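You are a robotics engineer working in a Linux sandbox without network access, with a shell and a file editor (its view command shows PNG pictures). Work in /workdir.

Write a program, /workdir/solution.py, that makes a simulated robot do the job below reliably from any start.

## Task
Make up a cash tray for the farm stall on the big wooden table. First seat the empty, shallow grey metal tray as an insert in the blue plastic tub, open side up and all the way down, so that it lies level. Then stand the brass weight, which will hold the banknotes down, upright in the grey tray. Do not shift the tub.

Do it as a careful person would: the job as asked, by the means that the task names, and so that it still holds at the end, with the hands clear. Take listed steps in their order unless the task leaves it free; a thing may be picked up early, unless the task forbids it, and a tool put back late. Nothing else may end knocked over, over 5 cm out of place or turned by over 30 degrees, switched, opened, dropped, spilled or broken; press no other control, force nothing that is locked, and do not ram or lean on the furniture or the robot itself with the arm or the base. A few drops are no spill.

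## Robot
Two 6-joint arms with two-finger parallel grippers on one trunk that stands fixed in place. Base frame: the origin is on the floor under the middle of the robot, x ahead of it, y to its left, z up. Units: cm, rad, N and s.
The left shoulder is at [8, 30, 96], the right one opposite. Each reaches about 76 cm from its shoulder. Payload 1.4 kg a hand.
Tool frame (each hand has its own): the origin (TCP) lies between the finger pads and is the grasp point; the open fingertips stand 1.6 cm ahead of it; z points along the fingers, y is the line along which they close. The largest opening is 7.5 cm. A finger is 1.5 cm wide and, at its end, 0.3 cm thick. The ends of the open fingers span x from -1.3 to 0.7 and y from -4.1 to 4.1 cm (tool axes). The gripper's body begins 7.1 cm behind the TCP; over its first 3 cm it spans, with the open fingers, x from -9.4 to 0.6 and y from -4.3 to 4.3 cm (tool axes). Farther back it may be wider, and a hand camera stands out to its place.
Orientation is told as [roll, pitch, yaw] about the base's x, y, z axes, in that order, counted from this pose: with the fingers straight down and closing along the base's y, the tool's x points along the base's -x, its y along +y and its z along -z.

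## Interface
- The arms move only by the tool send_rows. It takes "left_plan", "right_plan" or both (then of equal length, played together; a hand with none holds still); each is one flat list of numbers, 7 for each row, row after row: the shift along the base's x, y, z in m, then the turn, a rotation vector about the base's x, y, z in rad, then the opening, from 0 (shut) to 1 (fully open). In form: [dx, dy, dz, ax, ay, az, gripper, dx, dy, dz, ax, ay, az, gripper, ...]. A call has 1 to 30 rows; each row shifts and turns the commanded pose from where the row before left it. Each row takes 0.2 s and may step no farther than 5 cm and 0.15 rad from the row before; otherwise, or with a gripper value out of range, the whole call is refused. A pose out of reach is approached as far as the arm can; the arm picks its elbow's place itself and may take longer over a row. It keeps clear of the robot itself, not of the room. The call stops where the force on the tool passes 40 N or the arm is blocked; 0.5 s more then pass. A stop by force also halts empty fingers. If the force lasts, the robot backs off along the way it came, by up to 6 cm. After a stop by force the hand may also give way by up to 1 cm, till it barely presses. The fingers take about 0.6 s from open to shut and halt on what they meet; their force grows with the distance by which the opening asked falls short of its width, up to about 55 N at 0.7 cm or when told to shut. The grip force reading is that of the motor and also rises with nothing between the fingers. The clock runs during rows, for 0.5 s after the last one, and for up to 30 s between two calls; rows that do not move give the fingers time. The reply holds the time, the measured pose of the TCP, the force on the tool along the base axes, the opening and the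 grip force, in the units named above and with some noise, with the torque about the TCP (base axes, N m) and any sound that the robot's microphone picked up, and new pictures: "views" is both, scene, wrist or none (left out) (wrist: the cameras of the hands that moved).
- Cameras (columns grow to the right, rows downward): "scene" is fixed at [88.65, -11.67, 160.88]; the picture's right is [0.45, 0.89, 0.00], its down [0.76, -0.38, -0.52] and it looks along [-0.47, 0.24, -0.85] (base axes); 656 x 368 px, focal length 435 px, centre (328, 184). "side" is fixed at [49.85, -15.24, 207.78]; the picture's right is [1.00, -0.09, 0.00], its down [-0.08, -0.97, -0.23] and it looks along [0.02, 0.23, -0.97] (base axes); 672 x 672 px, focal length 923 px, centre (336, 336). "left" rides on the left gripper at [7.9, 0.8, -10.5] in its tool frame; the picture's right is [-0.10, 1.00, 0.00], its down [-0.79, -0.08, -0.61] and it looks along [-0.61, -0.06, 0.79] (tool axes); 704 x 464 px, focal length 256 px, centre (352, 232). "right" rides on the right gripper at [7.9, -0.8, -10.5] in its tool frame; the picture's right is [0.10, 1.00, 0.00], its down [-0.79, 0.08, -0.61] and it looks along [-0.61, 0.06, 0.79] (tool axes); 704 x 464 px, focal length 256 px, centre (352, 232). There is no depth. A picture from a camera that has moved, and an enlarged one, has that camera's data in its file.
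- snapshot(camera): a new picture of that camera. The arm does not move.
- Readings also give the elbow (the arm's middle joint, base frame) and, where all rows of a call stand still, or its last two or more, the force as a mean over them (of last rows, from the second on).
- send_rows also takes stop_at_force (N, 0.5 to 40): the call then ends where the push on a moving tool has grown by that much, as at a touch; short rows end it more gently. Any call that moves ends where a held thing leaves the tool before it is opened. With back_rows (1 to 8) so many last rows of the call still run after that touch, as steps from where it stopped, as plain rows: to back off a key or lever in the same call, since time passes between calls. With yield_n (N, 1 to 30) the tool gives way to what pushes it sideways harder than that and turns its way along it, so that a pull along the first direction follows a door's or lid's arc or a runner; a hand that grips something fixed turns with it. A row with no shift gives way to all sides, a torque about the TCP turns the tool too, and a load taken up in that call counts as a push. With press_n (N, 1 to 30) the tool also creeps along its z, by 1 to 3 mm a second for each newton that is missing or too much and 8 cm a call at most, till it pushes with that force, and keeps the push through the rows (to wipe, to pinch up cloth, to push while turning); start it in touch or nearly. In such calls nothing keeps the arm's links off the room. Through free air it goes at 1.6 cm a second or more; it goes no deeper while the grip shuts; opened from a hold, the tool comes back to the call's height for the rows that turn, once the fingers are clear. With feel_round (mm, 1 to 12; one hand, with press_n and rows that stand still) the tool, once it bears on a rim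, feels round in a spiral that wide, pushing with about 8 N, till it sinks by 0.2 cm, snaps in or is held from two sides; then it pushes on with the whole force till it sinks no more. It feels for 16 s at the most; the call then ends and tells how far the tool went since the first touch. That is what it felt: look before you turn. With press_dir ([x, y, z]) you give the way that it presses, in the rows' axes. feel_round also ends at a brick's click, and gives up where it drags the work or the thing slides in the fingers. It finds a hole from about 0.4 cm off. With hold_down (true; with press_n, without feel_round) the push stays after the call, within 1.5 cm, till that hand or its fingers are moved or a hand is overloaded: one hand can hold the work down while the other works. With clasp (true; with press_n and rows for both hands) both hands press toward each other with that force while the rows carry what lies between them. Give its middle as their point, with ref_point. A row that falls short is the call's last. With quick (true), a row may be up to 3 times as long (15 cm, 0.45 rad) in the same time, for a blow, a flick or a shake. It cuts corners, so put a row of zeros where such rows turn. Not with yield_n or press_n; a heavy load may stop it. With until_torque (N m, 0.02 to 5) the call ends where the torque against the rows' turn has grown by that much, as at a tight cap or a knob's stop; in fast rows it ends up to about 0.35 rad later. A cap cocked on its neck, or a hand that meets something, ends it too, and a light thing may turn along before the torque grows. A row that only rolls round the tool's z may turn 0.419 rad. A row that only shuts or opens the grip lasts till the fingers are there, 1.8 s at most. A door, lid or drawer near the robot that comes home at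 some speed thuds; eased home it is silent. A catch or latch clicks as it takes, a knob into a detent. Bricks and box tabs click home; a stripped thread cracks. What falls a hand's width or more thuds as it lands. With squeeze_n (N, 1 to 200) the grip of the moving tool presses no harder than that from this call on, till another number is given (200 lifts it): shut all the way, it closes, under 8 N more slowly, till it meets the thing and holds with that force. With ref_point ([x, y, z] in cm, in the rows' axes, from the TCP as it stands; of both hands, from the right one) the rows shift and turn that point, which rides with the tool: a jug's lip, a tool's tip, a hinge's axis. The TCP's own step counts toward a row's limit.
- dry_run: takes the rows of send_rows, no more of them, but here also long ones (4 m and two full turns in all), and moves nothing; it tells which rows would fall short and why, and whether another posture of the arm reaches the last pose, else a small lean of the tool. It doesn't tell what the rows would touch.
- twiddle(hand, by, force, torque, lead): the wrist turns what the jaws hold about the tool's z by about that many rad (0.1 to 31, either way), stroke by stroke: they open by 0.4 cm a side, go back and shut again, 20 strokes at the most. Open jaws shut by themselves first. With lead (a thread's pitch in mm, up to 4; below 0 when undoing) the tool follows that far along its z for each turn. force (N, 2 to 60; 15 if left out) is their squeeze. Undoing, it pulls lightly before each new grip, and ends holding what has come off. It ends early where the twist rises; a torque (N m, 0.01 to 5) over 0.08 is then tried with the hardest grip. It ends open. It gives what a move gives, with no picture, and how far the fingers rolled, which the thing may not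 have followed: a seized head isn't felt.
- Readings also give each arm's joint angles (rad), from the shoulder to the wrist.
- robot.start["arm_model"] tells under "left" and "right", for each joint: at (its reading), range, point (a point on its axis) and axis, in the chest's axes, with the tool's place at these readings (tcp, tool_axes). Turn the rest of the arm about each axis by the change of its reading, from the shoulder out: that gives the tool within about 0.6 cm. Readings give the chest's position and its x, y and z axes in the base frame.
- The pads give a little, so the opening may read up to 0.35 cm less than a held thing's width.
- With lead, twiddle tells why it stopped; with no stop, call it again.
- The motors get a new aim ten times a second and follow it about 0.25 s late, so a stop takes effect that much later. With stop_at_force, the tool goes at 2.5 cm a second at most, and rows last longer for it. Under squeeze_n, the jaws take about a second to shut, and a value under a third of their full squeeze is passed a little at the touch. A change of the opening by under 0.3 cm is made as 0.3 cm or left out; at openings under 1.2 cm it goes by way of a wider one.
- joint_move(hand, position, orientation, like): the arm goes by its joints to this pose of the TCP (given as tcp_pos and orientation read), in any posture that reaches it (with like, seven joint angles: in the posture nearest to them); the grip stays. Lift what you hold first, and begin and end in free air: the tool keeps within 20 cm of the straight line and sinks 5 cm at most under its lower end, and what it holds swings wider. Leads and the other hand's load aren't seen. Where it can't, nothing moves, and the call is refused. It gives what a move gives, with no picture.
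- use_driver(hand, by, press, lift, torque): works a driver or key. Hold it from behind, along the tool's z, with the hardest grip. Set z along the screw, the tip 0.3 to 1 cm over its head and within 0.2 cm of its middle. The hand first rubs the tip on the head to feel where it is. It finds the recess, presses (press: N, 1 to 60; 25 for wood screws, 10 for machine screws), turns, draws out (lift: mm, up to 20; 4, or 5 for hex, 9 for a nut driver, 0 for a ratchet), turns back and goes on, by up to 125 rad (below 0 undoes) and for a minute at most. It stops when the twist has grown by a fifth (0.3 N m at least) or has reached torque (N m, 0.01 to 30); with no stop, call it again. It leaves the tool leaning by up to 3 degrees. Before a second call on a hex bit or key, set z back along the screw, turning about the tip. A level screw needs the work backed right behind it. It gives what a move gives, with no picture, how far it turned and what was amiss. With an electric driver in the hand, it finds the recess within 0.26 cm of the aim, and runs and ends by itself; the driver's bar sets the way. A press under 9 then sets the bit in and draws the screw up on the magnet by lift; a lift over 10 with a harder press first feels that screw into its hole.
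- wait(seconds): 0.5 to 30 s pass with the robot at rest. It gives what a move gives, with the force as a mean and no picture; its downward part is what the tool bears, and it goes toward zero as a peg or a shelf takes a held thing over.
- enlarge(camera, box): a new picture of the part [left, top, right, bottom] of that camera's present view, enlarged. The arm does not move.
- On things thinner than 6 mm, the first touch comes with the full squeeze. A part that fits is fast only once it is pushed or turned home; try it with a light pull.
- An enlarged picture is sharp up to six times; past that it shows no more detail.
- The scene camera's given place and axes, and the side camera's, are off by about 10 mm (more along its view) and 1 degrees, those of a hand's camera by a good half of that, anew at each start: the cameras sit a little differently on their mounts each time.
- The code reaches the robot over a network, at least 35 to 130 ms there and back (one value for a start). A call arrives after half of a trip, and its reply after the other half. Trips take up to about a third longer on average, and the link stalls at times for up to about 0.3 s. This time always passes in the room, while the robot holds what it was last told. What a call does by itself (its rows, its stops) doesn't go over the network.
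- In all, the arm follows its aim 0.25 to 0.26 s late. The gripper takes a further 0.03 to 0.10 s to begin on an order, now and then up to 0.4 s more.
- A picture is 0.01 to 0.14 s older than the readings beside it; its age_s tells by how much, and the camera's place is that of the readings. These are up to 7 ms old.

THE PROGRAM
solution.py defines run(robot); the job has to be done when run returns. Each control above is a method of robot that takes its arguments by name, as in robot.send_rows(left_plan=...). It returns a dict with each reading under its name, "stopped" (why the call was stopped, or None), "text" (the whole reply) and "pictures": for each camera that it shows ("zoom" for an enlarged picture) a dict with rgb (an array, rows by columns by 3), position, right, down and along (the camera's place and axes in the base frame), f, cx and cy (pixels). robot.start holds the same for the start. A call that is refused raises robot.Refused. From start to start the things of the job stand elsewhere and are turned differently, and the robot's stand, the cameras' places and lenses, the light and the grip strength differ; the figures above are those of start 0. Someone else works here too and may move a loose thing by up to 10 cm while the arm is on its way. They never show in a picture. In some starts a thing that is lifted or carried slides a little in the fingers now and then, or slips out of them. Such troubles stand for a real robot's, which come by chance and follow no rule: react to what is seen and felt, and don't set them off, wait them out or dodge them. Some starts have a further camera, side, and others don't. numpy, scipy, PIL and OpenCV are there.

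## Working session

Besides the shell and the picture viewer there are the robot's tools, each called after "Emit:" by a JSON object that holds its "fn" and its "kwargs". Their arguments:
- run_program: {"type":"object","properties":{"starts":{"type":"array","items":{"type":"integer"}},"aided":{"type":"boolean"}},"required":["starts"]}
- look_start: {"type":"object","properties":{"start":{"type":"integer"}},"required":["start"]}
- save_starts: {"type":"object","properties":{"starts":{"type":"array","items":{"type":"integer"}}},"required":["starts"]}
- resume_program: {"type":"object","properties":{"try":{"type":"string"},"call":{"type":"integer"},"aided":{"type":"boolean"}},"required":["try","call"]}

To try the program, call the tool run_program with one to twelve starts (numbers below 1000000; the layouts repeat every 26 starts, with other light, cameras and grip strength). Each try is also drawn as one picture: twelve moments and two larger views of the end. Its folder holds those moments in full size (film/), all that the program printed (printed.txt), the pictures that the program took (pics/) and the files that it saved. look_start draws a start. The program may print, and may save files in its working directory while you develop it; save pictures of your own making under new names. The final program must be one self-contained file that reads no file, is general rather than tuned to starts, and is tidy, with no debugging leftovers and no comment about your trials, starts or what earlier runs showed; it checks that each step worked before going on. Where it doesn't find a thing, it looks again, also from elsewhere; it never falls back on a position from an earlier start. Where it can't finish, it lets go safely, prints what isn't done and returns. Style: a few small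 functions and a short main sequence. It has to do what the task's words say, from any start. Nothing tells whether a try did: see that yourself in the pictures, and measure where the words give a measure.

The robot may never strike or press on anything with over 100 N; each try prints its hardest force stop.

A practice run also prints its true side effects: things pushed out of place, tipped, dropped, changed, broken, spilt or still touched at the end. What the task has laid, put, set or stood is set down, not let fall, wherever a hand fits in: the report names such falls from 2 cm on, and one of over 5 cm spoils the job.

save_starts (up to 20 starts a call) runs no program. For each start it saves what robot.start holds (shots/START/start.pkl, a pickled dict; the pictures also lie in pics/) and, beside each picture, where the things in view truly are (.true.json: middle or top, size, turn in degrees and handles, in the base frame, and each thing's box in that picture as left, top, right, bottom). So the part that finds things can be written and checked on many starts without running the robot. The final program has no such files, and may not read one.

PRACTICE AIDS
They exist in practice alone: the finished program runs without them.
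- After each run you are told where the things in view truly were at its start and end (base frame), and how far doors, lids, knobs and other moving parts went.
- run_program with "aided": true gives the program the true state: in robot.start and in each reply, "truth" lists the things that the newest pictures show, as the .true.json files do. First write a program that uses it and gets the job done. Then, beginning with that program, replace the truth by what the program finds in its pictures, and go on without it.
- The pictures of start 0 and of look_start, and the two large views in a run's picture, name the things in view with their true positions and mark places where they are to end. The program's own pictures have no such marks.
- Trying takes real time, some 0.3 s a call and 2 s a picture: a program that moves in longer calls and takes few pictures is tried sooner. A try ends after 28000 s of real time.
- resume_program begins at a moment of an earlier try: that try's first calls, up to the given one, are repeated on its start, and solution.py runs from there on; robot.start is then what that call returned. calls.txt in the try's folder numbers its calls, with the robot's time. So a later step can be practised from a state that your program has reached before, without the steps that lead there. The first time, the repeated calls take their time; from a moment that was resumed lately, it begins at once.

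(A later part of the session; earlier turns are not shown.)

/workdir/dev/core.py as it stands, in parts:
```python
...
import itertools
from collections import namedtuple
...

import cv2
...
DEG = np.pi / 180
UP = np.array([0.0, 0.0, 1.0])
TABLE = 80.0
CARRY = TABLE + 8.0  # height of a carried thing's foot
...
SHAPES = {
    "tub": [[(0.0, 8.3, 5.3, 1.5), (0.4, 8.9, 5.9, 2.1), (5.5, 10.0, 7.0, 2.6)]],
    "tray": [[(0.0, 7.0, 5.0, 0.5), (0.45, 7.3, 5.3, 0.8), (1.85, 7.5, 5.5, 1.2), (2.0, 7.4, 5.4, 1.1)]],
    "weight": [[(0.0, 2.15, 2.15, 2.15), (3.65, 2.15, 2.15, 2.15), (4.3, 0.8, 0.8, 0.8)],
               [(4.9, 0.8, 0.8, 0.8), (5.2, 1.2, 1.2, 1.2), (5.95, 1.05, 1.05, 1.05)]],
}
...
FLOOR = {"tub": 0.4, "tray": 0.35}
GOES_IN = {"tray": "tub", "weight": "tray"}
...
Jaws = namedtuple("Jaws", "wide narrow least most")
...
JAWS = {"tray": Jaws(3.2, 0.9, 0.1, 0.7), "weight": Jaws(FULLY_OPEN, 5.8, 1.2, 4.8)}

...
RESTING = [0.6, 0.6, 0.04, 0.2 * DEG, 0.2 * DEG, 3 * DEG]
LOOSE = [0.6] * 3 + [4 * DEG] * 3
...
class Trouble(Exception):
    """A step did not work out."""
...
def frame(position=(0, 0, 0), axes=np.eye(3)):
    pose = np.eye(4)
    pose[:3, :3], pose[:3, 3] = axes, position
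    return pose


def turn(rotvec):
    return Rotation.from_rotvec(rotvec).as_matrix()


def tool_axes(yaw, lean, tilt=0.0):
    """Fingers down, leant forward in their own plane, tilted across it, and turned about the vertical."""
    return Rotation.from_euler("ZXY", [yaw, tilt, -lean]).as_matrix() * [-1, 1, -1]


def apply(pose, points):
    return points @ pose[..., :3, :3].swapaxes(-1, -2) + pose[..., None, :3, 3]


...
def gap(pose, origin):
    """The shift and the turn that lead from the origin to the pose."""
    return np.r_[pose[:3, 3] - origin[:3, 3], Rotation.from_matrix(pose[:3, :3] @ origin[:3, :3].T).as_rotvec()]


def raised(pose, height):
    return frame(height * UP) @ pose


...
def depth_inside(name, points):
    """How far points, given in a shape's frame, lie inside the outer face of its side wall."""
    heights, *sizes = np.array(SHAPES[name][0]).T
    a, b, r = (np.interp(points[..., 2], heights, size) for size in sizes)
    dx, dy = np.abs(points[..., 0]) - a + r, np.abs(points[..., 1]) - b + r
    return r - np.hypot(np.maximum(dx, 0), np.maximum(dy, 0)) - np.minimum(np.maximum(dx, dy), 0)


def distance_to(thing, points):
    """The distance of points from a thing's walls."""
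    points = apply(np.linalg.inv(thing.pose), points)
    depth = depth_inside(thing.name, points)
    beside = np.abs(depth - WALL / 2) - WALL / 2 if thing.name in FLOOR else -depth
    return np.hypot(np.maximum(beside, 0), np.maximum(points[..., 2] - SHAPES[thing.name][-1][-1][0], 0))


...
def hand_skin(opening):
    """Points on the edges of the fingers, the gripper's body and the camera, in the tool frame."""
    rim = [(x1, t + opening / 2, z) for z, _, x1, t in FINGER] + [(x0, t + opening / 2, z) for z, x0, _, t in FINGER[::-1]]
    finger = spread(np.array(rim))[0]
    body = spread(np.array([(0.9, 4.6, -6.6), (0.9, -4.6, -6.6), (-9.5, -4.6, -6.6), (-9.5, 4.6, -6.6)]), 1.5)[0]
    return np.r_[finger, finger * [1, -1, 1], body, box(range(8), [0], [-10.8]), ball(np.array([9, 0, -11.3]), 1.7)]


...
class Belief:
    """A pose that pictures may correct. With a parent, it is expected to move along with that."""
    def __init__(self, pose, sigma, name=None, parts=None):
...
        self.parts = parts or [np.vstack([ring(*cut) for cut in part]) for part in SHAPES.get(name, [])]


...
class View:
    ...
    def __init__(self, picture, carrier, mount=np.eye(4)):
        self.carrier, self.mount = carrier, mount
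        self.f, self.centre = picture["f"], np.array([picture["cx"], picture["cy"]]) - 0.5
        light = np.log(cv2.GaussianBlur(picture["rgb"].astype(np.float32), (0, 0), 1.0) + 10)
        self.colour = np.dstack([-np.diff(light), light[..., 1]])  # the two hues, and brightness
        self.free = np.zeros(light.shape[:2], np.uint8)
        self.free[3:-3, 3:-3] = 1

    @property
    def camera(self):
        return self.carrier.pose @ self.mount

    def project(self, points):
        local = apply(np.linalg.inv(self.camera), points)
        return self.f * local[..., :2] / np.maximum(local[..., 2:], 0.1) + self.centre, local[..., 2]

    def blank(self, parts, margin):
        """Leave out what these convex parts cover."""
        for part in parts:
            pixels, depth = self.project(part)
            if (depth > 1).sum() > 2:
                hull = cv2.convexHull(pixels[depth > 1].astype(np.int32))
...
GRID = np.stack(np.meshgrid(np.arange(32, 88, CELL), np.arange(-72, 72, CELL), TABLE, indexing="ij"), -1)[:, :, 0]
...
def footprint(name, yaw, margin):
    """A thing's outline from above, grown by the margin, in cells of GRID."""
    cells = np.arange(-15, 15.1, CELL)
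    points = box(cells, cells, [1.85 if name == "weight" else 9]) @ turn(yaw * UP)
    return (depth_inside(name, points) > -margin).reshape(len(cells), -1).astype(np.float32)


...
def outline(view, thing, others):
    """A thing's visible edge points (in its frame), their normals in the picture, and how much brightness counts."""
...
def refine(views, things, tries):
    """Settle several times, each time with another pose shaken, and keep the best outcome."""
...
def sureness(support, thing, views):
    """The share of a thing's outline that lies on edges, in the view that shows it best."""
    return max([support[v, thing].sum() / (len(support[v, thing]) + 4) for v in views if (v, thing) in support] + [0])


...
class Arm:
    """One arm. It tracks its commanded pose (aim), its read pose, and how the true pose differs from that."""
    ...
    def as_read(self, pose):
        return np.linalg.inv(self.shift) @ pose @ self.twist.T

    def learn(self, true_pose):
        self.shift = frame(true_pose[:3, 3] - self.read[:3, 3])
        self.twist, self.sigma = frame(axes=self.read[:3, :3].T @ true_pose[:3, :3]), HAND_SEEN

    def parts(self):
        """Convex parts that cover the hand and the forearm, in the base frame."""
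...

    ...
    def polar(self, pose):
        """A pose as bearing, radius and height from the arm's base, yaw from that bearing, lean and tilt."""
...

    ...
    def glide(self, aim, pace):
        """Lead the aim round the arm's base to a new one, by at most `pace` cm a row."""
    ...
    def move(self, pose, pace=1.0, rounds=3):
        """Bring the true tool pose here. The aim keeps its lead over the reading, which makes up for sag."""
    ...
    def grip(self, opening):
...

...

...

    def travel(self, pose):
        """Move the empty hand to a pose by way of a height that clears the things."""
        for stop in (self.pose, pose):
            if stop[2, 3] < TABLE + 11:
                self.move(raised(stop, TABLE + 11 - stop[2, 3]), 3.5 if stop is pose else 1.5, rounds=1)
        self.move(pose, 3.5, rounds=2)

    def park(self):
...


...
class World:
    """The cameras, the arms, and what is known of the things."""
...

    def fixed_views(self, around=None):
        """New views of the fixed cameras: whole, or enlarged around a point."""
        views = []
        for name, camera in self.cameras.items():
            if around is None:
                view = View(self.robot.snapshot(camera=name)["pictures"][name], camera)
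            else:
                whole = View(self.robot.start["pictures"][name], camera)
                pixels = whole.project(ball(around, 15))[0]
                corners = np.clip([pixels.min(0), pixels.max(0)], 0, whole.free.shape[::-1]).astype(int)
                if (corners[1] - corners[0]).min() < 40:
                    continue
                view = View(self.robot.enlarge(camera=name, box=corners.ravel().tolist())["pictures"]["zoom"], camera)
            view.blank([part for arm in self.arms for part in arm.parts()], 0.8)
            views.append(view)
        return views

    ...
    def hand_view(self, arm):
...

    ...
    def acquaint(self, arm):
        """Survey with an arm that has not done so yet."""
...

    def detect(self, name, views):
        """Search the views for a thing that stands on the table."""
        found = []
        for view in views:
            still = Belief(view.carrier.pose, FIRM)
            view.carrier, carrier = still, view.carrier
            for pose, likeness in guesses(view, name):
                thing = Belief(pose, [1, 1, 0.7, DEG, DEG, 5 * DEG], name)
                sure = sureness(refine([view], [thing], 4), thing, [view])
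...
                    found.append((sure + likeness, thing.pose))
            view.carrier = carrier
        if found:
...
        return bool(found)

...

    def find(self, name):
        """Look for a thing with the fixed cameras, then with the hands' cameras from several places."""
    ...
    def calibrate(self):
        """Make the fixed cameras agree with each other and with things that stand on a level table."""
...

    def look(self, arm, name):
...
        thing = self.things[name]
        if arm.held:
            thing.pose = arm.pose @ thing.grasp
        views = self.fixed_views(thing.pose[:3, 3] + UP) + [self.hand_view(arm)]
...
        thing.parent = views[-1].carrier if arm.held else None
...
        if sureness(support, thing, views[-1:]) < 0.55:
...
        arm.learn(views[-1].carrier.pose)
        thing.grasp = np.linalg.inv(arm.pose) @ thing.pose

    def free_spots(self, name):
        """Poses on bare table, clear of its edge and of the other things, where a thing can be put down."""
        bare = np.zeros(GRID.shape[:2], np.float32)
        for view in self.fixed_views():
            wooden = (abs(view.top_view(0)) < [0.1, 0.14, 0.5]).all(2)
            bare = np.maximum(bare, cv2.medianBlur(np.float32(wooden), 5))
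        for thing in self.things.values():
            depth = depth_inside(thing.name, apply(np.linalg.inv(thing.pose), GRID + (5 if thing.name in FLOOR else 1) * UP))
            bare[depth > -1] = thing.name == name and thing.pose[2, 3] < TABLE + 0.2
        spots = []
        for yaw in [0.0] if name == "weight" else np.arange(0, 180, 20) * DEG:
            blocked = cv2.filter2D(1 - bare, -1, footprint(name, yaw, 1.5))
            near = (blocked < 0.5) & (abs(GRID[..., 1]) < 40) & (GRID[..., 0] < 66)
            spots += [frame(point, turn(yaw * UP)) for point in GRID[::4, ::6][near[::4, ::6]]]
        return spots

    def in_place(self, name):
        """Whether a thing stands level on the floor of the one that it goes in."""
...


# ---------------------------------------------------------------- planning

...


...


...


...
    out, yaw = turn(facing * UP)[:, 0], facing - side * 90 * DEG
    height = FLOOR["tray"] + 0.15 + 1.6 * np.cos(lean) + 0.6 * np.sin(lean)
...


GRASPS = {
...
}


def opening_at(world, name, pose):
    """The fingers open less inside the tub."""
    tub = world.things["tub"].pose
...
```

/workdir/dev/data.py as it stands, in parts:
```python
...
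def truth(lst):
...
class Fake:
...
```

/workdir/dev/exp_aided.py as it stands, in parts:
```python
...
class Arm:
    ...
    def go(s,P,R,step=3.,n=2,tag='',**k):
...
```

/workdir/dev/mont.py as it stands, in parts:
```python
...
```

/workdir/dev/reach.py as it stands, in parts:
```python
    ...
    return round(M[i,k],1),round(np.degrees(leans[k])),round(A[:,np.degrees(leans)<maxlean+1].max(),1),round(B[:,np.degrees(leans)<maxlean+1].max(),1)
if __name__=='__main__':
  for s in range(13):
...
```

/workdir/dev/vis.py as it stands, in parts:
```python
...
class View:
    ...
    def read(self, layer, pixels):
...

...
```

View /workdir/m.png

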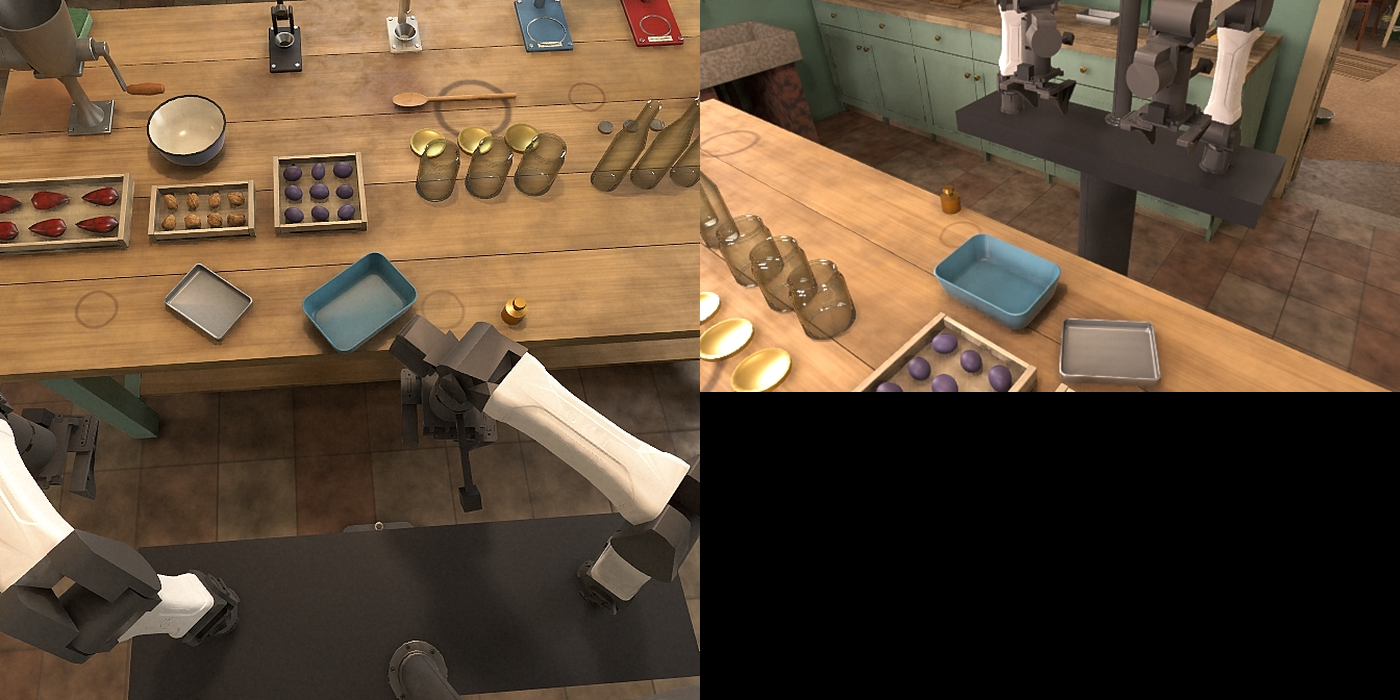

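```bash
cd /workdir; df -h . | tail -1; python3 - <<'E'
s=open('dev/core.py').read()
i=s.index('# ---------------------------------------------------------------- planning')
s=s[:i]+'''# ---------------------------------------------------------------- planning

# Grasps are tool poses in a thing's frame. Each may be used in several ways, as the thing's symmetry allows.
Grasps = namedtuple("Grasps", "tools ways costs")
Plan = namedtuple("Plan", "arm take rest")


def ways_to_use(name, tool):
    """The weight may face anywhere. The tray may face either way, and be tipped up a little about the pinched wall."""
    if name == "weight":
        return [(frame(axes=turn(yaw * UP)), 0) for yaw in np.arange(0, 360, 12) * DEG]
    pivot = tool[:3, 3]
    hinge = np.cross(UP, tool[:3, 1]) * np.sign(pivot @ tool[:3, 1])
    return [(frame(axes=turn(end * UP)) @ frame(pivot, turn(hinge * tip * DEG)) @ frame(-pivot), (tip / 5) ** 2)
            for end in (0, np.pi) for tip in (0, 5, 10)]


def make_grasps(name, choices):
    uses = [ways_to_use(name, tool) for tool, _ in choices]
    return Grasps(np.array([tool for tool, _ in choices]), np.array([[way for way, _ in use] for use in uses]),
                  np.array([[cost + extra for _, extra in use] for use, (_, cost) in zip(uses, choices)]))


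def wall_pinch(facing, half, side, lean, along):
    out, yaw = turn(facing * UP)[:, 0], facing - side * 90 * DEG
    height = FLOOR["tray"] + 0.15 + 1.6 * np.cos(lean) + 0.6 * np.sin(lean)
    return frame(half * out + along * tool_axes(yaw, 0)[:, 0] + height * UP, tool_axes(yaw, lean))


GRASPS = {
    "tray": make_grasps("tray", [(wall_pinch(*wall, side, lean, along), 0.8 * lean ** 2 + 0.3 * along)
                                 for wall in ((0, 7.35), (90 * DEG, 5.35)) for side in (1, -1)
                                 for lean in np.arange(0, 46, 5) * DEG for along in (0, 2.5)]),
    "weight": make_grasps("weight", [(frame(height * UP, tool_axes(0, lean)), 0.8 * (lean - 20 * DEG) ** 2 + height - 2.4)
                                     for height in (2.4, 3.0) for lean in np.arange(15, 56, 5) * DEG]),
}


def opening_at(world, name, pose):
    """The fingers open less inside the tub."""
    tub = world.things["tub"].pose
    inside = depth_inside("tub", apply(np.linalg.inv(tub), pose[:3, 3] + 5 * UP))[0] > 0
    return JAWS[name].narrow if inside else JAWS[name].wide


def effort(world, arm, name, grasps, pose):
    """For each grasp, the least cost of taking or leaving a thing at this pose, and the way to do so."""
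    tools = pose @ grasps.ways @ grasps.tools[:, None]
    margin = np.minimum(*(arm.margin(arm.as_read(raised(tools, height))) for height in (0, CARRY - pose[2, 3])))
    cost = np.where(margin > 0.4, grasps.costs + 0.3 * np.maximum(4 - margin, 0) ** 2 - 0.03 * np.minimum(margin, 10), np.inf)
    points = apply(tools[margin > 0.4], hand_skin(opening_at(world, name, pose)))
    room = [distance_to(thing, points).min(1) for thing in world.things.values() if thing.name != name]
    room = np.min(room + [points[:, -14:, 2].min(1) - TABLE - 0.5], axis=0)
    cost[margin > 0.4] += np.where(room > 0.15, 0.25 / np.maximum(room, 0.15) ** 2, np.inf)
    return cost.min(1), grasps.ways[np.arange(len(cost)), cost.argmin(1)]


def goals(world, name):
    """Where in its holder a thing may end, with a cost for lying off the middle."""
    holder = world.things[GOES_IN[name]]
    if name == "tray":
        places = [(x, 0, 0) for x in (-0.7, 0.7)]
    else:
        places = [(x, y, 0.05 * x * x + 0.2 * y * y) for x in (-3, -1.5, 0, 1.5, 3) for y in (-1.2, 0, 1.2)]
    return [(holder.pose @ frame([x, y, FLOOR[holder.name]]), cost) for x, y, cost in places]


def stopovers(world, name, finish):
    """Spots on the table where a thing may be grasped anew, with the cost of going on from there."""
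    return [(spot, 2.5 + min((effort(world, arm, name, GRASPS[name], spot)[0] + finish[arm]).min() for arm in world.arms))
            for spot in world.free_spots(name)]


def plan_move(world, name):
    """The best next move for a thing, held or not: straight to its goal, or else to a stopover."""
    thing, ends = world.things[name], goals(world, name)
    finish = {arm: np.min([effort(world, arm, name, GRASPS[name], end)[0] + cost for end, cost in ends], axis=0)
              for arm in world.arms}
    if world.busy:
        grasps = make_grasps(name, [(np.linalg.inv(thing.grasp), 0)])
        takes = {world.busy: (np.zeros(1), np.eye(4)[None])}
    else:
        grasps = GRASPS[name]
        takes = {arm: effort(world, arm, name, grasps, thing.pose) for arm in world.arms}

    def options(targets):
        for (arm, (taking, takes_by)), (target, cost) in itertools.product(takes.items(), targets):
            leaving, leaves_by = effort(world, arm, name, grasps, target)
            i = (taking + leaving).argmin()
            rest = np.linalg.inv(world.things[GOES_IN[name]].pose) @ target @ leaves_by[i]
            yield taking[i] + leaving[i] + cost, Plan(arm, takes_by[i] @ grasps.tools[i], rest)

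    best = min(options(ends), key=itemgetter(0))
    if best[0] > min(costs.min() for costs in finish.values()) + 4:
        best = min([best, *options(stopovers(world, name, finish))], key=itemgetter(0))
    if best[0] == np.inf:
        raise Trouble(f"no grasp brings the {name} to its place")
    return best[1]


# ---------------------------------------------------------------- the job

def pick(world, name, plan):
    """Come down on a thing in stages, grip it and lift it level."""
    arm, thing = plan.arm, world.things[name]
    for other in world.arms:
        if other is not arm:
            other.park()
    world.acquaint(arm)
    arm.opening = opening_at(world, name, thing.pose)
    arm.travel(raised(thing.pose @ plan.take, HOVER[name][0]))
    for height in HOVER[name][1:] + (0, 0):
        world.look(arm, name)
        arm.move(raised(thing.pose @ plan.take, height))
    arm.grip(0)
    if not JAWS[name].least < arm.width < JAWS[name].most:
        raise Trouble(f"the fingers missed the {name}")
    arm.held, thing.sigma, thing.grasp = thing, LOOSE, np.linalg.inv(arm.pose) @ thing.pose
    origin, start = thing.pose, arm.pose
    arm.move(raised(start, 1.0), rounds=6)
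    arm.move(raised(start, 3.5))
    world.look(arm, name)
    arm.carry(raised(origin, CARRY - origin[2, 3]))
    world.look(arm, name)


def put(world, name, plan):
    """Lower the held thing in stages, let its support take the load, and let go."""
    arm, thing, holder = plan.arm, world.things[name], world.things[GOES_IN[name]]
    for height in (CARRY - (holder.pose @ plan.rest)[2, 3], 5.6, 3.0, 1.2):
        for _ in range(4):
            arm.carry(raised(holder.pose @ plan.rest, height), pace=2.0 if height > 6 else 1.0)
            world.look(arm, name)
            miss = apply(thing.pose, thing.parts[0]) - apply(raised(holder.pose @ plan.rest, height), thing.parts[0])
            if np.linalg.norm(miss[:, :2], axis=1).max() < 0.35 + 0.1 * height and abs(miss[:, 2]).max() < 0.5 + 0.1 * height:
                break
        else:
            raise Trouble(f"the {name} does not come in line with its place")
    arm.carry(raised(holder.pose @ plan.rest, 0.15), pace=0.5)
    arm.glide(raised(arm.read, -0.4), pace=0.7)
    thing.pose = arm.pose @ thing.grasp
    arm.release(opening_at(world, name, thing.pose))
    world.look(arm, name)
    world.set_down(name)


def recover(world, name):
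    """Take the hands out of the way and look for the things anew."""
    for arm in world.arms:
        if arm.held:
            arm.move(raised(arm.pose, CARRY - (arm.pose @ arm.held.grasp)[2, 3]))
        else:
            if arm.opening == 0:
                arm.release(JAWS[name].narrow)
            arm.park()
    for other in SHAPES:
        if not (world.busy and other == name):
            world.find(other)


def bring(world, name):
    """Get a thing into its holder, in as many moves and attempts as it takes."""
    for _ in range(8):
        try:
            if not world.busy:
                pick(world, name, plan_move(world, name))
            put(world, name, plan_move(world, name))
            if world.in_place(name):
                return
        except Trouble as trouble:
            print(f"{trouble}; looking again")
            recover(world, name)
    raise Trouble(f"the {name} could not be set in the {GOES_IN[name]}")


def run(robot):
    world = World(robot)
    try:
        for arm in world.arms:
            arm.park()
        for name in SHAPES:
            world.find(name)
        world.calibrate()
        bring(world, "tray")
        bring(world, "weight")
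        for arm in world.arms:
            arm.park()
        print("done")
    except Trouble as trouble:
        print(f"not done: {trouble}")
'''
s=s.replace("from collections import namedtuple\n","from collections import namedtuple\nfrom operator import itemgetter\n")
s=s.replace('''JAWS = {"tray"''','''HOVER = {"tray": (6.0, 2.3), "weight": (7.5, 4.5)}  # heights over the grasp from which the hand looks on its way down
JAWS = {"tray"''')
s=s.replace("self.pose, self.sigma, self.name, self.parent = pose, sigma, name, None","self.pose, self.sigma, self.name, self.parent, self.grasp = pose, sigma, name, None, None")
s=s.replace('''    def travel(self, pose):''','''    def carry(self, pose, pace=1.0):
        """Bring the held thing here."""
        self.move(pose @ np.linalg.inv(self.held.grasp), pace)

    def release(self, opening):
        self.held, start = None, self.pose
        self.grip(opening)
        self.move(raised(start, 1.5), rounds=2)
        self.move(raised(start, 7.5), rounds=1)

    def travel(self, pose):''')
s=s.replace('''        self.travel(frame([22, 43 * self.side, 101], tool_axes(0, 0)))''','''        pose = frame([22, 43 * self.side, 101], tool_axes(0, 0))
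        if np.linalg.norm(gap(pose, self.pose)[:3]) > 3:
            self.travel(pose)''')
s=s.replace('''    def fixed_views(self, around=None):''','''    @property
    def busy(self):
        """The arm that holds something, if any."""
        return next((arm for arm in self.arms if arm.held), None)

    def fixed_views(self, around=None):''')
s=s.replace('''                if sure > 0.42:''','''                if sure > 0.38:''')
s=s.replace('''            pose = max(found, key=lambda item: item[0])[1]
            level = frame([*pose[:2, 3], TABLE], turn(np.arctan2(pose[1, 0], pose[0, 0]) * UP))
            self.things[name] = Belief(level, RESTING, name)
        return bool(found)
''','''            self.things[name] = Belief(max(found, key=itemgetter(0))[1], LOOSE, name)
            self.set_down(name)
        return bool(found)

    def set_down(self, name):
        """Take a thing that is about level to stand on whatever floor lies under it."""
        thing, height = self.things[name], TABLE
        for other in self.things.values():
            local = apply(np.linalg.inv(other.pose), thing.pose[:3, 3])
            if other.name in FLOOR and list(SHAPES).index(other.name) < list(SHAPES).index(name) and depth_inside(other.name, local)[0] > 0:
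                height = max(height, other.pose[2, 3] + FLOOR[other.name])
        if thing.pose[2, 2] > np.cos(5 * DEG):
            yaw = np.arctan2(thing.pose[1, 0], thing.pose[0, 0])
            thing.pose, thing.sigma = frame([*thing.pose[:2, 3], height], turn(yaw * UP)), RESTING
''')
i=s.index('    def look(self, arm, name):'); j=s.index('    def free_spots(')
s=s[:i]+'''    def look(self, arm, name):
        """Correct a thing, its neighbours and the hand from new pictures, and check that all are about where they were."""
        thing = self.things[name]
        if arm.held:
            thing.pose = arm.pose @ thing.grasp
        views = self.fixed_views(thing.pose[:3, 3] + UP) + [self.hand_view(arm)]
        before = {t: t.pose for t in self.things.values() if np.linalg.norm(gap(t.pose, thing.pose)[:2]) < 28}
        thing.parent = views[-1].carrier if arm.held else None
        support = refine(views, list(before), 8)
        if sureness(support, thing, views[-1:]) < 0.55:
            support = refine(views, list(before), 16)
        for t, pose in before.items():
            sure = sureness(support, t, views[-1:] if t is thing else views)
            moved = np.linalg.norm(gap(t.pose, pose)[:2]) > 1.5 and t is not arm.held
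            if sure < 0.4:
                t.pose = pose
            if (sure < 0.4 or moved) and (t is thing or np.linalg.norm(gap(pose, thing.pose)[:2]) < 8):
                raise Trouble(f"the {t.name} is not where it was")
        arm.learn(views[-1].carrier.pose)
        thing.grasp = np.linalg.inv(arm.pose) @ thing.pose

'''+s[j:]
open('dev/core.py','w').write(s)
E
cat > dev/tplan.py <<'E'
from data import *
import kin
def desc(w,name,plan):
    t=w.things[name]; tool=t.pose@plan.take; p=plan.arm.polar(tool)
    return f"{plan.arm.name} r={p[1]:.1f} yaw={np.degrees(p[3]):.0f} lean={np.degrees(p[4]):.0f} tilt={np.degrees(p[5]):.0f} m={plan.arm.margin(tool):.1f}"
def sim(w,name):
    out=[]
    for hop in range(3):
        t0=time.time()
        try: plan=plan_move(w,name)
        except Trouble as e: out.append('FAIL'); break
        t=w.things[name]; arm=plan.arm; d=desc(w,name,plan)
        t.grasp=np.linalg.inv(plan.take); arm.held=t; t1=time.time()
        try: p2=plan_move(w,name)
        except Trouble as e: out.append('FAIL2'); arm.held=None; break
        arm.held=None
        t.pose=w.things[GOES_IN[name]].pose@p2.rest; d2=desc(w,name,plan)
        tool=t.pose@plan.take
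        room=min(distance_to(o,apply(tool,hand_skin(opening_at(w,name,t.pose)))).min() for o in w.things.values() if o is not t)
        t.pose=frame(t.pose[:3,3],turn(np.arctan2(t.pose[1,0],t.pose[0,0])*UP)); w.set_down(name)
        out.append(f"{d} -> {d2} room={room:.1f} at {t.pose[:2,3].round()} tcp {plan.take[:3,3].round(1)} ({t1-t0:.1f}s,{time.time()-t1:.1f}s)")
        if w.in_place(name): break
    return out
if __name__=='__main__':
  for s in range(13):
    r=Fake(s); w=World(r)
    for n in SHAPES: w.find(n)
    w.calibrate()
    print(s,{n:(gap(t.pose,r.truth[n])[:2].round(1).tolist()) for n,t in w.things.items()})
    for name in('tray','weight'):
        for l in sim(w,name): print('   ',name,l)
E
time python3 dev/tplan.py
```

```text
/dev/vda        252G  2.5G   79G   4% /
0 {'tub': [0.7, -0.1], 'tray': [0.7, -0.2], 'weight': [0.8, 0.3]}
    tray left r=46.5 yaw=-82 lean=35 tilt=0 m=6.6 -> left r=56.4 yaw=-14 lean=35 tilt=-0 m=6.2 room=0.9 at [62. 14.] tcp [-7.4  0.   2.2] (0.0s,0.0s)
    weight right r=63.9 yaw=-5 lean=50 tilt=-0 m=4.9 -> right r=56.8 yaw=-4 lean=50 tilt=0 m=12.0 room=4.1 at [56. -3.] tcp [0.  0.  2.4] (0.5s,0.3s)
    weight left r=59.9 yaw=9 lean=45 tilt=0 m=6.9 -> left r=58.6 yaw=-15 lean=45 tilt=0 m=7.8 room=2.0 at [62. 14.] tcp [0.  0.  2.4] (0.1s,0.0s)
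1 {'tub': [-0.3, 0.5], 'tray': [-0.1, 0.3], 'weight': [-0.6, 0.6]}
    tray left r=53.1 yaw=-11 lean=30 tilt=-0 m=7.5 -> left r=53.4 yaw=-9 lean=30 tilt=-0 m=7.3 room=1.0 at [57.  9.] tcp [-7.4  0.   2.2] (0.0s,0.0s)
    weight left r=58.5 yaw=-4 lean=40 tilt=-0 m=6.5 -> left r=55.0 yaw=-11 lean=40 tilt=0 m=9.6 room=2.5 at [57.  9.] tcp [0.  0.  2.4] (0.1s,0.1s)
2 {'tub': [-0.4, -0.5], 'tray': [-0.4, -0.8], 'weight': [-0.2, -0.4]}
    tray left r=54.2 yaw=73 lean=45 tilt=-5 m=3.7 -> left r=51.7 yaw=-27 lean=45 tilt=-5 m=12.7 room=14.3 at [54. 21.] tcp [7.4 0.  2.1] (0.0s,1.7s)
    tray left r=51.7 yaw=-27 lean=45 tilt=0 m=13.6 -> left r=55.7 yaw=56 lean=45 tilt=0 m=4.4 room=0.5 at [60. -1.] tcp [7.4 0.  2.1] (0.0s,0.0s)
    weight right r=42.8 yaw=69 lean=45 tilt=-0 m=13.4 -> right r=60.9 yaw=-5 lean=45 tilt=0 m=6.0 room=2.0 at [60. -1.] tcp [0.  0.  2.4] (0.1s,0.0s)
3 {'tub': [0.1, -0.0], 'tray': [0.2, -0.2], 'weight': [-0.1, 0.2]}
    tray left r=52.1 yaw=-37 lean=30 tilt=-0 m=7.0 -> left r=51.2 yaw=-2 lean=30 tilt=0 m=9.6 room=4.7 at [58. 30.] tcp [-7.4  0.   2.2] (0.9s,0.5s)
    tray left r=53.8 yaw=-18 lean=40 tilt=0 m=10.6 -> left r=53.3 yaw=58 lean=40 tilt=0 m=5.3 room=0.7 at [59.  3.] tcp [7.4 0.  2.1] (0.0s,0.0s)
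    weight right r=49.8 yaw=8 lean=45 tilt=0 m=16.9 -> right r=61.7 yaw=-3 lean=45 tilt=0 m=5.2 room=1.3 at [58.  3.] tcp [0.  0.  2.4] (0.1s,0.1s)
4 {'tub': [-0.8, -0.2], 'tray': [-0.7, -0.7], 'weight': [-1.0, -0.2]}
    tray left r=54.2 yaw=37 lean=40 tilt=-0 m=8.2 -> left r=57.2 yaw=29 lean=40 tilt=-0 m=6.2 room=0.7 at [64. 12.] tcp [7.4 0.  2.1] (0.0s,0.0s)
    weight right r=52.1 yaw=4 lean=30 tilt=-0 m=8.7 -> right r=33.4 yaw=-3 lean=30 tilt=0 m=26.5 room=25.7 at [32. -9.] tcp [0.  0.  2.4] (1.3s,0.7s)
    weight left r=46.9 yaw=-52 lean=45 tilt=0 m=13.9 -> left r=61.1 yaw=5 lean=45 tilt=0 m=5.7 room=1.1 at [64. 12.] tcp [0.  0.  2.4] (0.1s,0.0s)
5 {'tub': [-0.6, 0.4], 'tray': [-0.5, 0.2], 'weight': [-0.7, 0.8]}
    tray left r=52.0 yaw=-0 lean=25 tilt=0 m=6.7 -> left r=52.2 yaw=7 lean=25 tilt=-0 m=6.4 room=1.1 at [54.  5.] tcp [7.4 0.  2.2] (0.0s,0.0s)
    weight right r=44.7 yaw=11 lean=40 tilt=-0 m=19.8 -> right r=58.2 yaw=-19 lean=40 tilt=0 m=6.0 room=1.5 at [53.  4.] tcp [0.  0.  2.4] (0.2s,0.1s)
6 {'tub': [-0.5, -0.1], 'tray': [-0.6, -0.3], 'weight': [-0.6, -0.5]}
    tray left r=53.0 yaw=21 lean=35 tilt=0 m=9.2 -> left r=56.5 yaw=16 lean=35 tilt=0 m=6.0 room=0.9 at [61.  9.] tcp [7.4 0.  2.2] (0.0s,0.0s)
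    weight left r=61.8 yaw=0 lean=45 tilt=-0 m=5.2 -> left r=59.0 yaw=17 lean=45 tilt=0 m=7.3 room=2.0 at [61.  9.] tcp [0.  0.  2.4] (0.1s,0.0s)
7 {'tub': [-0.6, 0.1], 'tray': [-0.2, 0.0], 'weight': [-0.5, 0.3]}
    tray left r=44.1 yaw=-7 lean=40 tilt=-0 m=20.5 -> left r=54.6 yaw=55 lean=40 tilt=-0 m=4.9 room=0.7 at [59. -0.] tcp [7.4 0.  2.1] (0.0s,0.0s)
    weight right r=50.8 yaw=-35 lean=45 tilt=0 m=13.4 -> right r=60.4 yaw=5 lean=45 tilt=0 m=6.5 room=2.0 at [59. -0.] tcp [0.  0.  2.4] (0.1s,0.1s)
8 {'tub': [0.8, -0.1], 'tray': [1.0, -0.3], 'weight': [0.9, 0.1]}
    tray left r=46.0 yaw=-31 lean=40 tilt=-0 m=16.9 -> left r=50.1 yaw=-74 lean=40 tilt=0 m=4.9 room=0.7 at [60. 10.] tcp [-7.4  0.   2.1] (0.0s,0.0s)
    weight left r=62.0 yaw=-1 lean=45 tilt=-0 m=5.0 -> left r=57.2 yaw=14 lean=45 tilt=0 m=9.2 room=1.6 at [60. 10.] tcp [0.  0.  2.4] (0.1s,0.1s)
9 {'tub': [-0.8, -0.2], 'tray': [-0.6, -0.3], 'weight': [-0.8, 0.2]}
    tray left r=49.2 yaw=-12 lean=30 tilt=-0 m=11.3 -> left r=50.0 yaw=-62 lean=30 tilt=0 m=6.1 room=1.0 at [55.  2.] tcp [-7.4  0.   2.2] (0.0s,0.0s)
    weight right r=50.3 yaw=29 lean=40 tilt=-0 m=12.9 -> right r=59.0 yaw=10 lean=40 tilt=0 m=5.7 room=1.2 at [55.  2.] tcp [0.  0.  2.4] (0.1s,0.1s)
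10 {'tub': [-0.5, -0.3], 'tray': [-0.5, -0.5], 'weight': [-0.4, -0.3]}
    tray left r=47.9 yaw=-31 lean=30 tilt=-0 m=11.6 -> left r=52.4 yaw=-36 lean=30 tilt=-0 m=6.8 room=1.0 at [58.  7.] tcp [-7.4  0.   2.2] (0.0s,0.0s)
    weight right r=51.3 yaw=23 lean=45 tilt=0 m=14.4 -> right r=60.8 yaw=-12 lean=45 tilt=0 m=5.8 room=1.9 at [55.  6.] tcp [0.  0.  2.4] (0.1s,0.1s)
11 {'tub': [0.5, 0.2], 'tray': [0.5, -0.0], 'weight': [0.7, 0.1]}
    tray left r=52.9 yaw=35 lean=35 tilt=-0 m=8.1 -> left r=55.0 yaw=4 lean=35 tilt=0 m=7.9 room=15.0 at [58.  9.] tcp [7.4 0.  2.2] (1.3s,0.8s)
    tray right r=59.9 yaw=-42 lean=45 tilt=5 m=4.8 -> right r=54.7 yaw=-9 lean=45 tilt=5 m=12.4 room=0.2 at [ 59. -12.] tcp [-7.4  0.   2.1] (0.0s,0.3s)
    weight right r=53.1 yaw=-4 lean=40 tilt=-0 m=11.8 -> right r=56.3 yaw=-11 lean=40 tilt=0 m=8.3 room=2.5 at [ 59. -12.] tcp [0.  0.  2.4] (0.1s,0.1s)
12 {'tub': [0.2, 1.4], 'tray': [-0.1, 1.2], 'weight': [0.5, 1.2]}
    tray left r=51.7 yaw=-43 lean=35 tilt=-0 m=8.2 -> left r=56.3 yaw=11 lean=35 tilt=0 m=6.6 room=0.8 at [56.  6.] tcp [0.  5.4 2.2] (1.6s,1.0s)
    tray right r=57.8 yaw=28 lean=40 tilt=0 m=5.8 -> right r=50.0 yaw=54 lean=40 tilt=0 m=9.2 room=0.7 at [ 59. -11.] tcp [7.4 0.  2.1] (0.0s,0.0s)
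    weight right r=48.6 yaw=23 lean=35 tilt=-0 m=13.3 -> right r=56.2 yaw=-19 lean=35 tilt=0 m=6.0 room=1.7 at [ 59. -11.] tcp [0.  0.  2.4] (0.1s,0.1s)
real	0m49.820s
user	0m49.659s
sys	0m0.247s
```

```bash
cd /workdir; cat > dev/t.py <<'E'
from data import *
import kin
w=World(Fake(0)); rng=np.random.default_rng(0)
for arm in w.arms:
    print(arm.base)
    D=[]
    for i in range(2000):
        p=frame([rng.uniform(35,70),rng.uniform(-40,40),rng.uniform(82,100)],tool_axes(rng.uniform(-2.5,2.5),rng.uniform(0,0.9),rng.uniform(-.2,.2)))
        a,b=arm.margin(p),kin.margin(arm.side,p[:3,3],p[:3,:3])
        if abs(b)<6: D.append(a-b)
    print(np.percentile(D,[0,5,50,95,100]))
E
python3 dev/t.py; python3 - <<'E'
s=open('/workdir/dev/core.py').read()
s=s.replace('''        spots = []
        for yaw in [0.0] if name == "weight" else np.arange(0, 180, 20) * DEG:
            blocked = cv2.filter2D(1 - bare, -1, footprint(name, yaw, 1.5))
            near = (blocked < 0.5) & (abs(GRID[..., 1]) < 40) & (GRID[..., 0] < 66)
''','''        spots, front = [], min(apply(thing.pose, thing.parts[0])[:, 0].min() for thing in self.things.values()) + 3
        for yaw in [0.0] if name == "weight" else np.arange(0, 180, 20) * DEG:
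            blocked = cv2.filter2D(1 - bare, -1, footprint(name, yaw, 1.5))
            near = (blocked < 0.5) & (abs(GRID[..., 1]) < 40) & (GRID[..., 0] > front) & (GRID[..., 0] < 66)
''')
open('/workdir/dev/core.py','w').write(s)
E
cat > dev/debug.py <<'E'


# ================================================================ practice wrapper
import pickle, time, copy, traceback
_F=open('out.txt','w')
def OUT(*a): print(*a,file=_F,flush=True)
_NAMES={'tray':('nut catch tray',1.0,90),'weight':('500 gram weight',2.95,0),'tub':('blue tray',0.4,0)}
_LOG=[]; _LOOKS=[]; _TRUE={}; _CLOCK=[0]
def _pack(r):
    r=dict(r)
    if r.get('pictures'): r['pictures']={k:dict(p,rgb=cv2.imencode('.png',np.ascontiguousarray(p['rgb']))[1]) for k,p in r['pictures'].items()}
    return r
class _Rec:
    def __init__(s,robot): s.robot=robot; s.start=robot.start; s.Refused=robot.Refused; s.note(s.start)
    def note(s,r):
        for t in r.get('truth') or []: _TRUE[t['name']]=t
        if 'clock' in r: _CLOCK[0]=r['clock']
    def __getattr__(s,k):
        def f(**kw):
            r=getattr(s.robot,k)(**kw); _LOG.append((k,kw,_pack(r))); s.note(r)
            if r.get('stopped'): OUT('   STOPPED',r['stopped'])
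            return r
        return f
def _v(x,n=2): return '['+' '.join(f'{v:.{n}f}' for v in x)+']'
def _g(a,b):
    g=gap(a,b); return _v(g[:3])+_v(g[3:]/DEG,1)
def _th(t):
    s=f'{t.name} {_v(t.pose[:3,3])} yaw {np.degrees(np.arctan2(t.pose[1,0],t.pose[0,0])):.1f} tilt {np.degrees(np.arccos(min(1,t.pose[2,2]))):.1f}'
    k,h,dy=_NAMES[t.name]
    if k in _TRUE:
        T=_TRUE[k]; c=np.array(T.get('centre',T.get('top')))
        s+=f" | err {_v(t.pose[:3,3]+h*t.pose[:3,2]-c)} yaw {(np.degrees(np.arctan2(t.pose[1,0],t.pose[0,0]))-T['yaw']-dy+90)%180-90:.1f} T tilt {T.get('tilt')}"
    return s
def _state(w):
    return dict(things={n:dict(pose=t.pose,sigma=t.sigma,grasp=t.grasp) for n,t in w.things.items()},cams={n:c.pose for n,c in w.cameras.items()},
        arms=[{k:(v.name if k=='held' and v else v) for k,v in a.__dict__.items() if k!='robot'} for a in w.arms])
_last={}
_refine=refine
def refine(views,things,tries):
    s=_refine(views,things,tries); _last.update(views=views,things=things,support=s,poses={t:t.pose for t in things}); return s
def _overlay(name):
    ims=[]
    pics=[p for k,kw,r in _LOG[-8:] for p in (r.get('pictures') or {}).values()][-len(_last['views']):]
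    for v,p in zip(_last['views'],pics):
        im=cv2.imdecode(p['rgb'],1).copy()
        if im.shape[:2]!=v.free.shape: continue
        im[v.free==0]=im[v.free==0]//3*2
        for t in _last['things']:
            keep=t.pose; t.pose=_last['poses'][t]; pts=outline(v,t,_last['things'])[0]
            if len(pts):
                for q in v.project(apply(t.pose,pts))[0]: cv2.circle(im,(int(q[0]*4),int(q[1]*4)),5,(255,0,255) if t.name!='tub' else (255,255,0),-1,cv2.LINE_AA,2)
            t.pose=keep
        ims.append(cv2.resize(im,(im.shape[1]*464//im.shape[0],464),interpolation=cv2.INTER_AREA))
    if ims: cv2.imwrite(name,np.hstack(ims)[...,::-1],[cv2.IMWRITE_JPEG_QUALITY,88])
def _sure():
    return ' '.join(f"{t.name}:"+'/'.join(f"{sureness(_last['support'],t,[v]):.2f}" for v in _last['views']) for t in _last['things'])
_look=World.look
def _look2(w,arm,name,*a,**k):
    n=len(_LOOKS); _LOOKS.append((len(_LOG),_state(w),arm.name,name,a,k)); before=arm.pose; t0=time.process_time()
    try: return _look(w,arm,name,*a,**k)
    finally:
        OUT(f' LOOK {n} call {len(_LOG)} t={_CLOCK[0]} cpu {time.process_time()-t0:.1f} {arm.name} {_sure()} hand+{_g(arm.pose,before)} w={arm.width}')
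        for t in _last['things']:
            if t.name==name or t.name==GOES_IN[name]: OUT('     ',_th(t))
        if arm.held: OUT('      grasp',_g(np.linalg.inv(arm.held.grasp),_last.get('take',np.eye(4))))
        _overlay(f'look{n:02d}.jpg')
World.look=_look2
_survey=World.survey
def _survey2(w,arm,y):
    r=_survey(w,arm,y); OUT(f' SURVEY {arm.name} {y} mount {_g(arm.mount,arm.given_mount)} hand {_g(arm.pose,arm.read)} {_sure()}'); _overlay(f'survey_{arm.name}_{len(_LOG)}.jpg'); return r
World.survey=_survey2
_find=World.find
def _find2(w,name):
    _find(w,name); OUT('FIND call',len(_LOG),_th(w.things[name]))
World.find=_find2
_cal=World.calibrate
def _cal2(w):
    _cal(w); OUT('CAL',_sure())
    for t in w.things.values(): OUT('     ',_th(t))
World.calibrate=_cal2
_move=Arm.move
def _move2(a,pose,*x,**k):
    n=len(_LOG); _move(a,pose,*x,**k)
    OUT(f'   move {a.name} z={pose[2,3]:.1f} calls {len(_LOG)-n} err {_g(a.pose,pose)} lead {_g(a.aim,a.read)} m {a.margin(a.aim):.1f}')
Arm.move=_move2
_grip=Arm.grip
def _grip2(a,o):
    p=a.pose; _grip(a,o); OUT(f'   grip {o} -> {a.width} drift {_g(a.pose,p)} at z={a.pose[2,3]:.2f}')
Arm.grip=_grip2
_plan=plan_move
def plan_move(w,name):
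    t0=time.process_time(); p=_plan(w,name); _last['take']=p.take if not w.busy else _last.get('take')
    a=p.arm; d=lambda T:f"r={a.polar(T)[1]:.1f} yaw,lean,tilt={_v(a.polar(T)[3:]/DEG,0)} m={a.margin(a.as_read(T)):.1f}"
    rest=w.things[GOES_IN[name]].pose@p.rest
    OUT(f'PLAN {name} call {len(_LOG)} {a.name} tcp {_v(p.take[:3,3],1)} {d(w.things[name].pose@p.take)} -> rest {_v(p.rest[:3,3],1)} tip {np.degrees(np.arccos(min(1,p.rest[2,2]))):.0f} cpu {time.process_time()-t0:.1f}'+(' '+d(rest@p.take) if w.busy else ''))
    return p
_print=print
def print(*a,**k):
    _print(*a,**k)
    if 'file' not in k: OUT('PRINT',*a)
_run=run
def run(robot):
    try: _run(_Rec(robot))
    except Exception: OUT(traceback.format_exc()); raise
    finally:
        OUT('END clock',_CLOCK[0],'calls',len(_LOG)); pickle.dump((_pack(robot.start),_LOG,_LOOKS),open('log.pkl','wb'))
E
cat > dev/mk.sh <<'E'
cd /workdir; cat dev/core.py dev/debug.py > solution.py; python3 -m py_compile solution.py
E
sh dev/mk.sh
```

```text
[ 6.02 29.99 95.98]
[-0.12747944 -0.03008908 -0.01812293  0.02814194  0.03853501]
[  6.02 -30.01  95.98]
[-0.35048762 -0.04136121 -0.0236221   0.02379728  0.04175762]
```

Emit:
{"fn": "run_program", "kwargs": {"starts": [1], "aided": true}}

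```text
start 1: the program ran to its end; ended at 121 s after 160 calls; force stops 0; side effects: none; picture: runs/007_start1/film.png
truly, at the start (base frame, cm): nut catch tray middle [59.8, 42.0, 81.0], turned 174.0 degrees; blue tray top [56.7, 7.8, 80.4], turned -129.0 degrees; 500 gram weight middle [48.1, -11.9, 83.0], turned -130.0 degrees; plastic tub middle [56.7, 7.8, 82.7], turned -129.0 degrees; empty jar middle [83.0, -26.0, 85.7], turned 90.0 degrees; empty jar middle [83.0, -37.0, 85.7], turned 90.0 degrees
truly, at the end (base frame, cm): nut catch tray middle [57.3, 8.3, 81.4], turned 141.0 degrees; blue tray top [56.7, 7.8, 80.4], turned -129.0 degrees; 500 gram weight middle [57.5, 8.2, 83.8], turned -113.0 degrees
done
```

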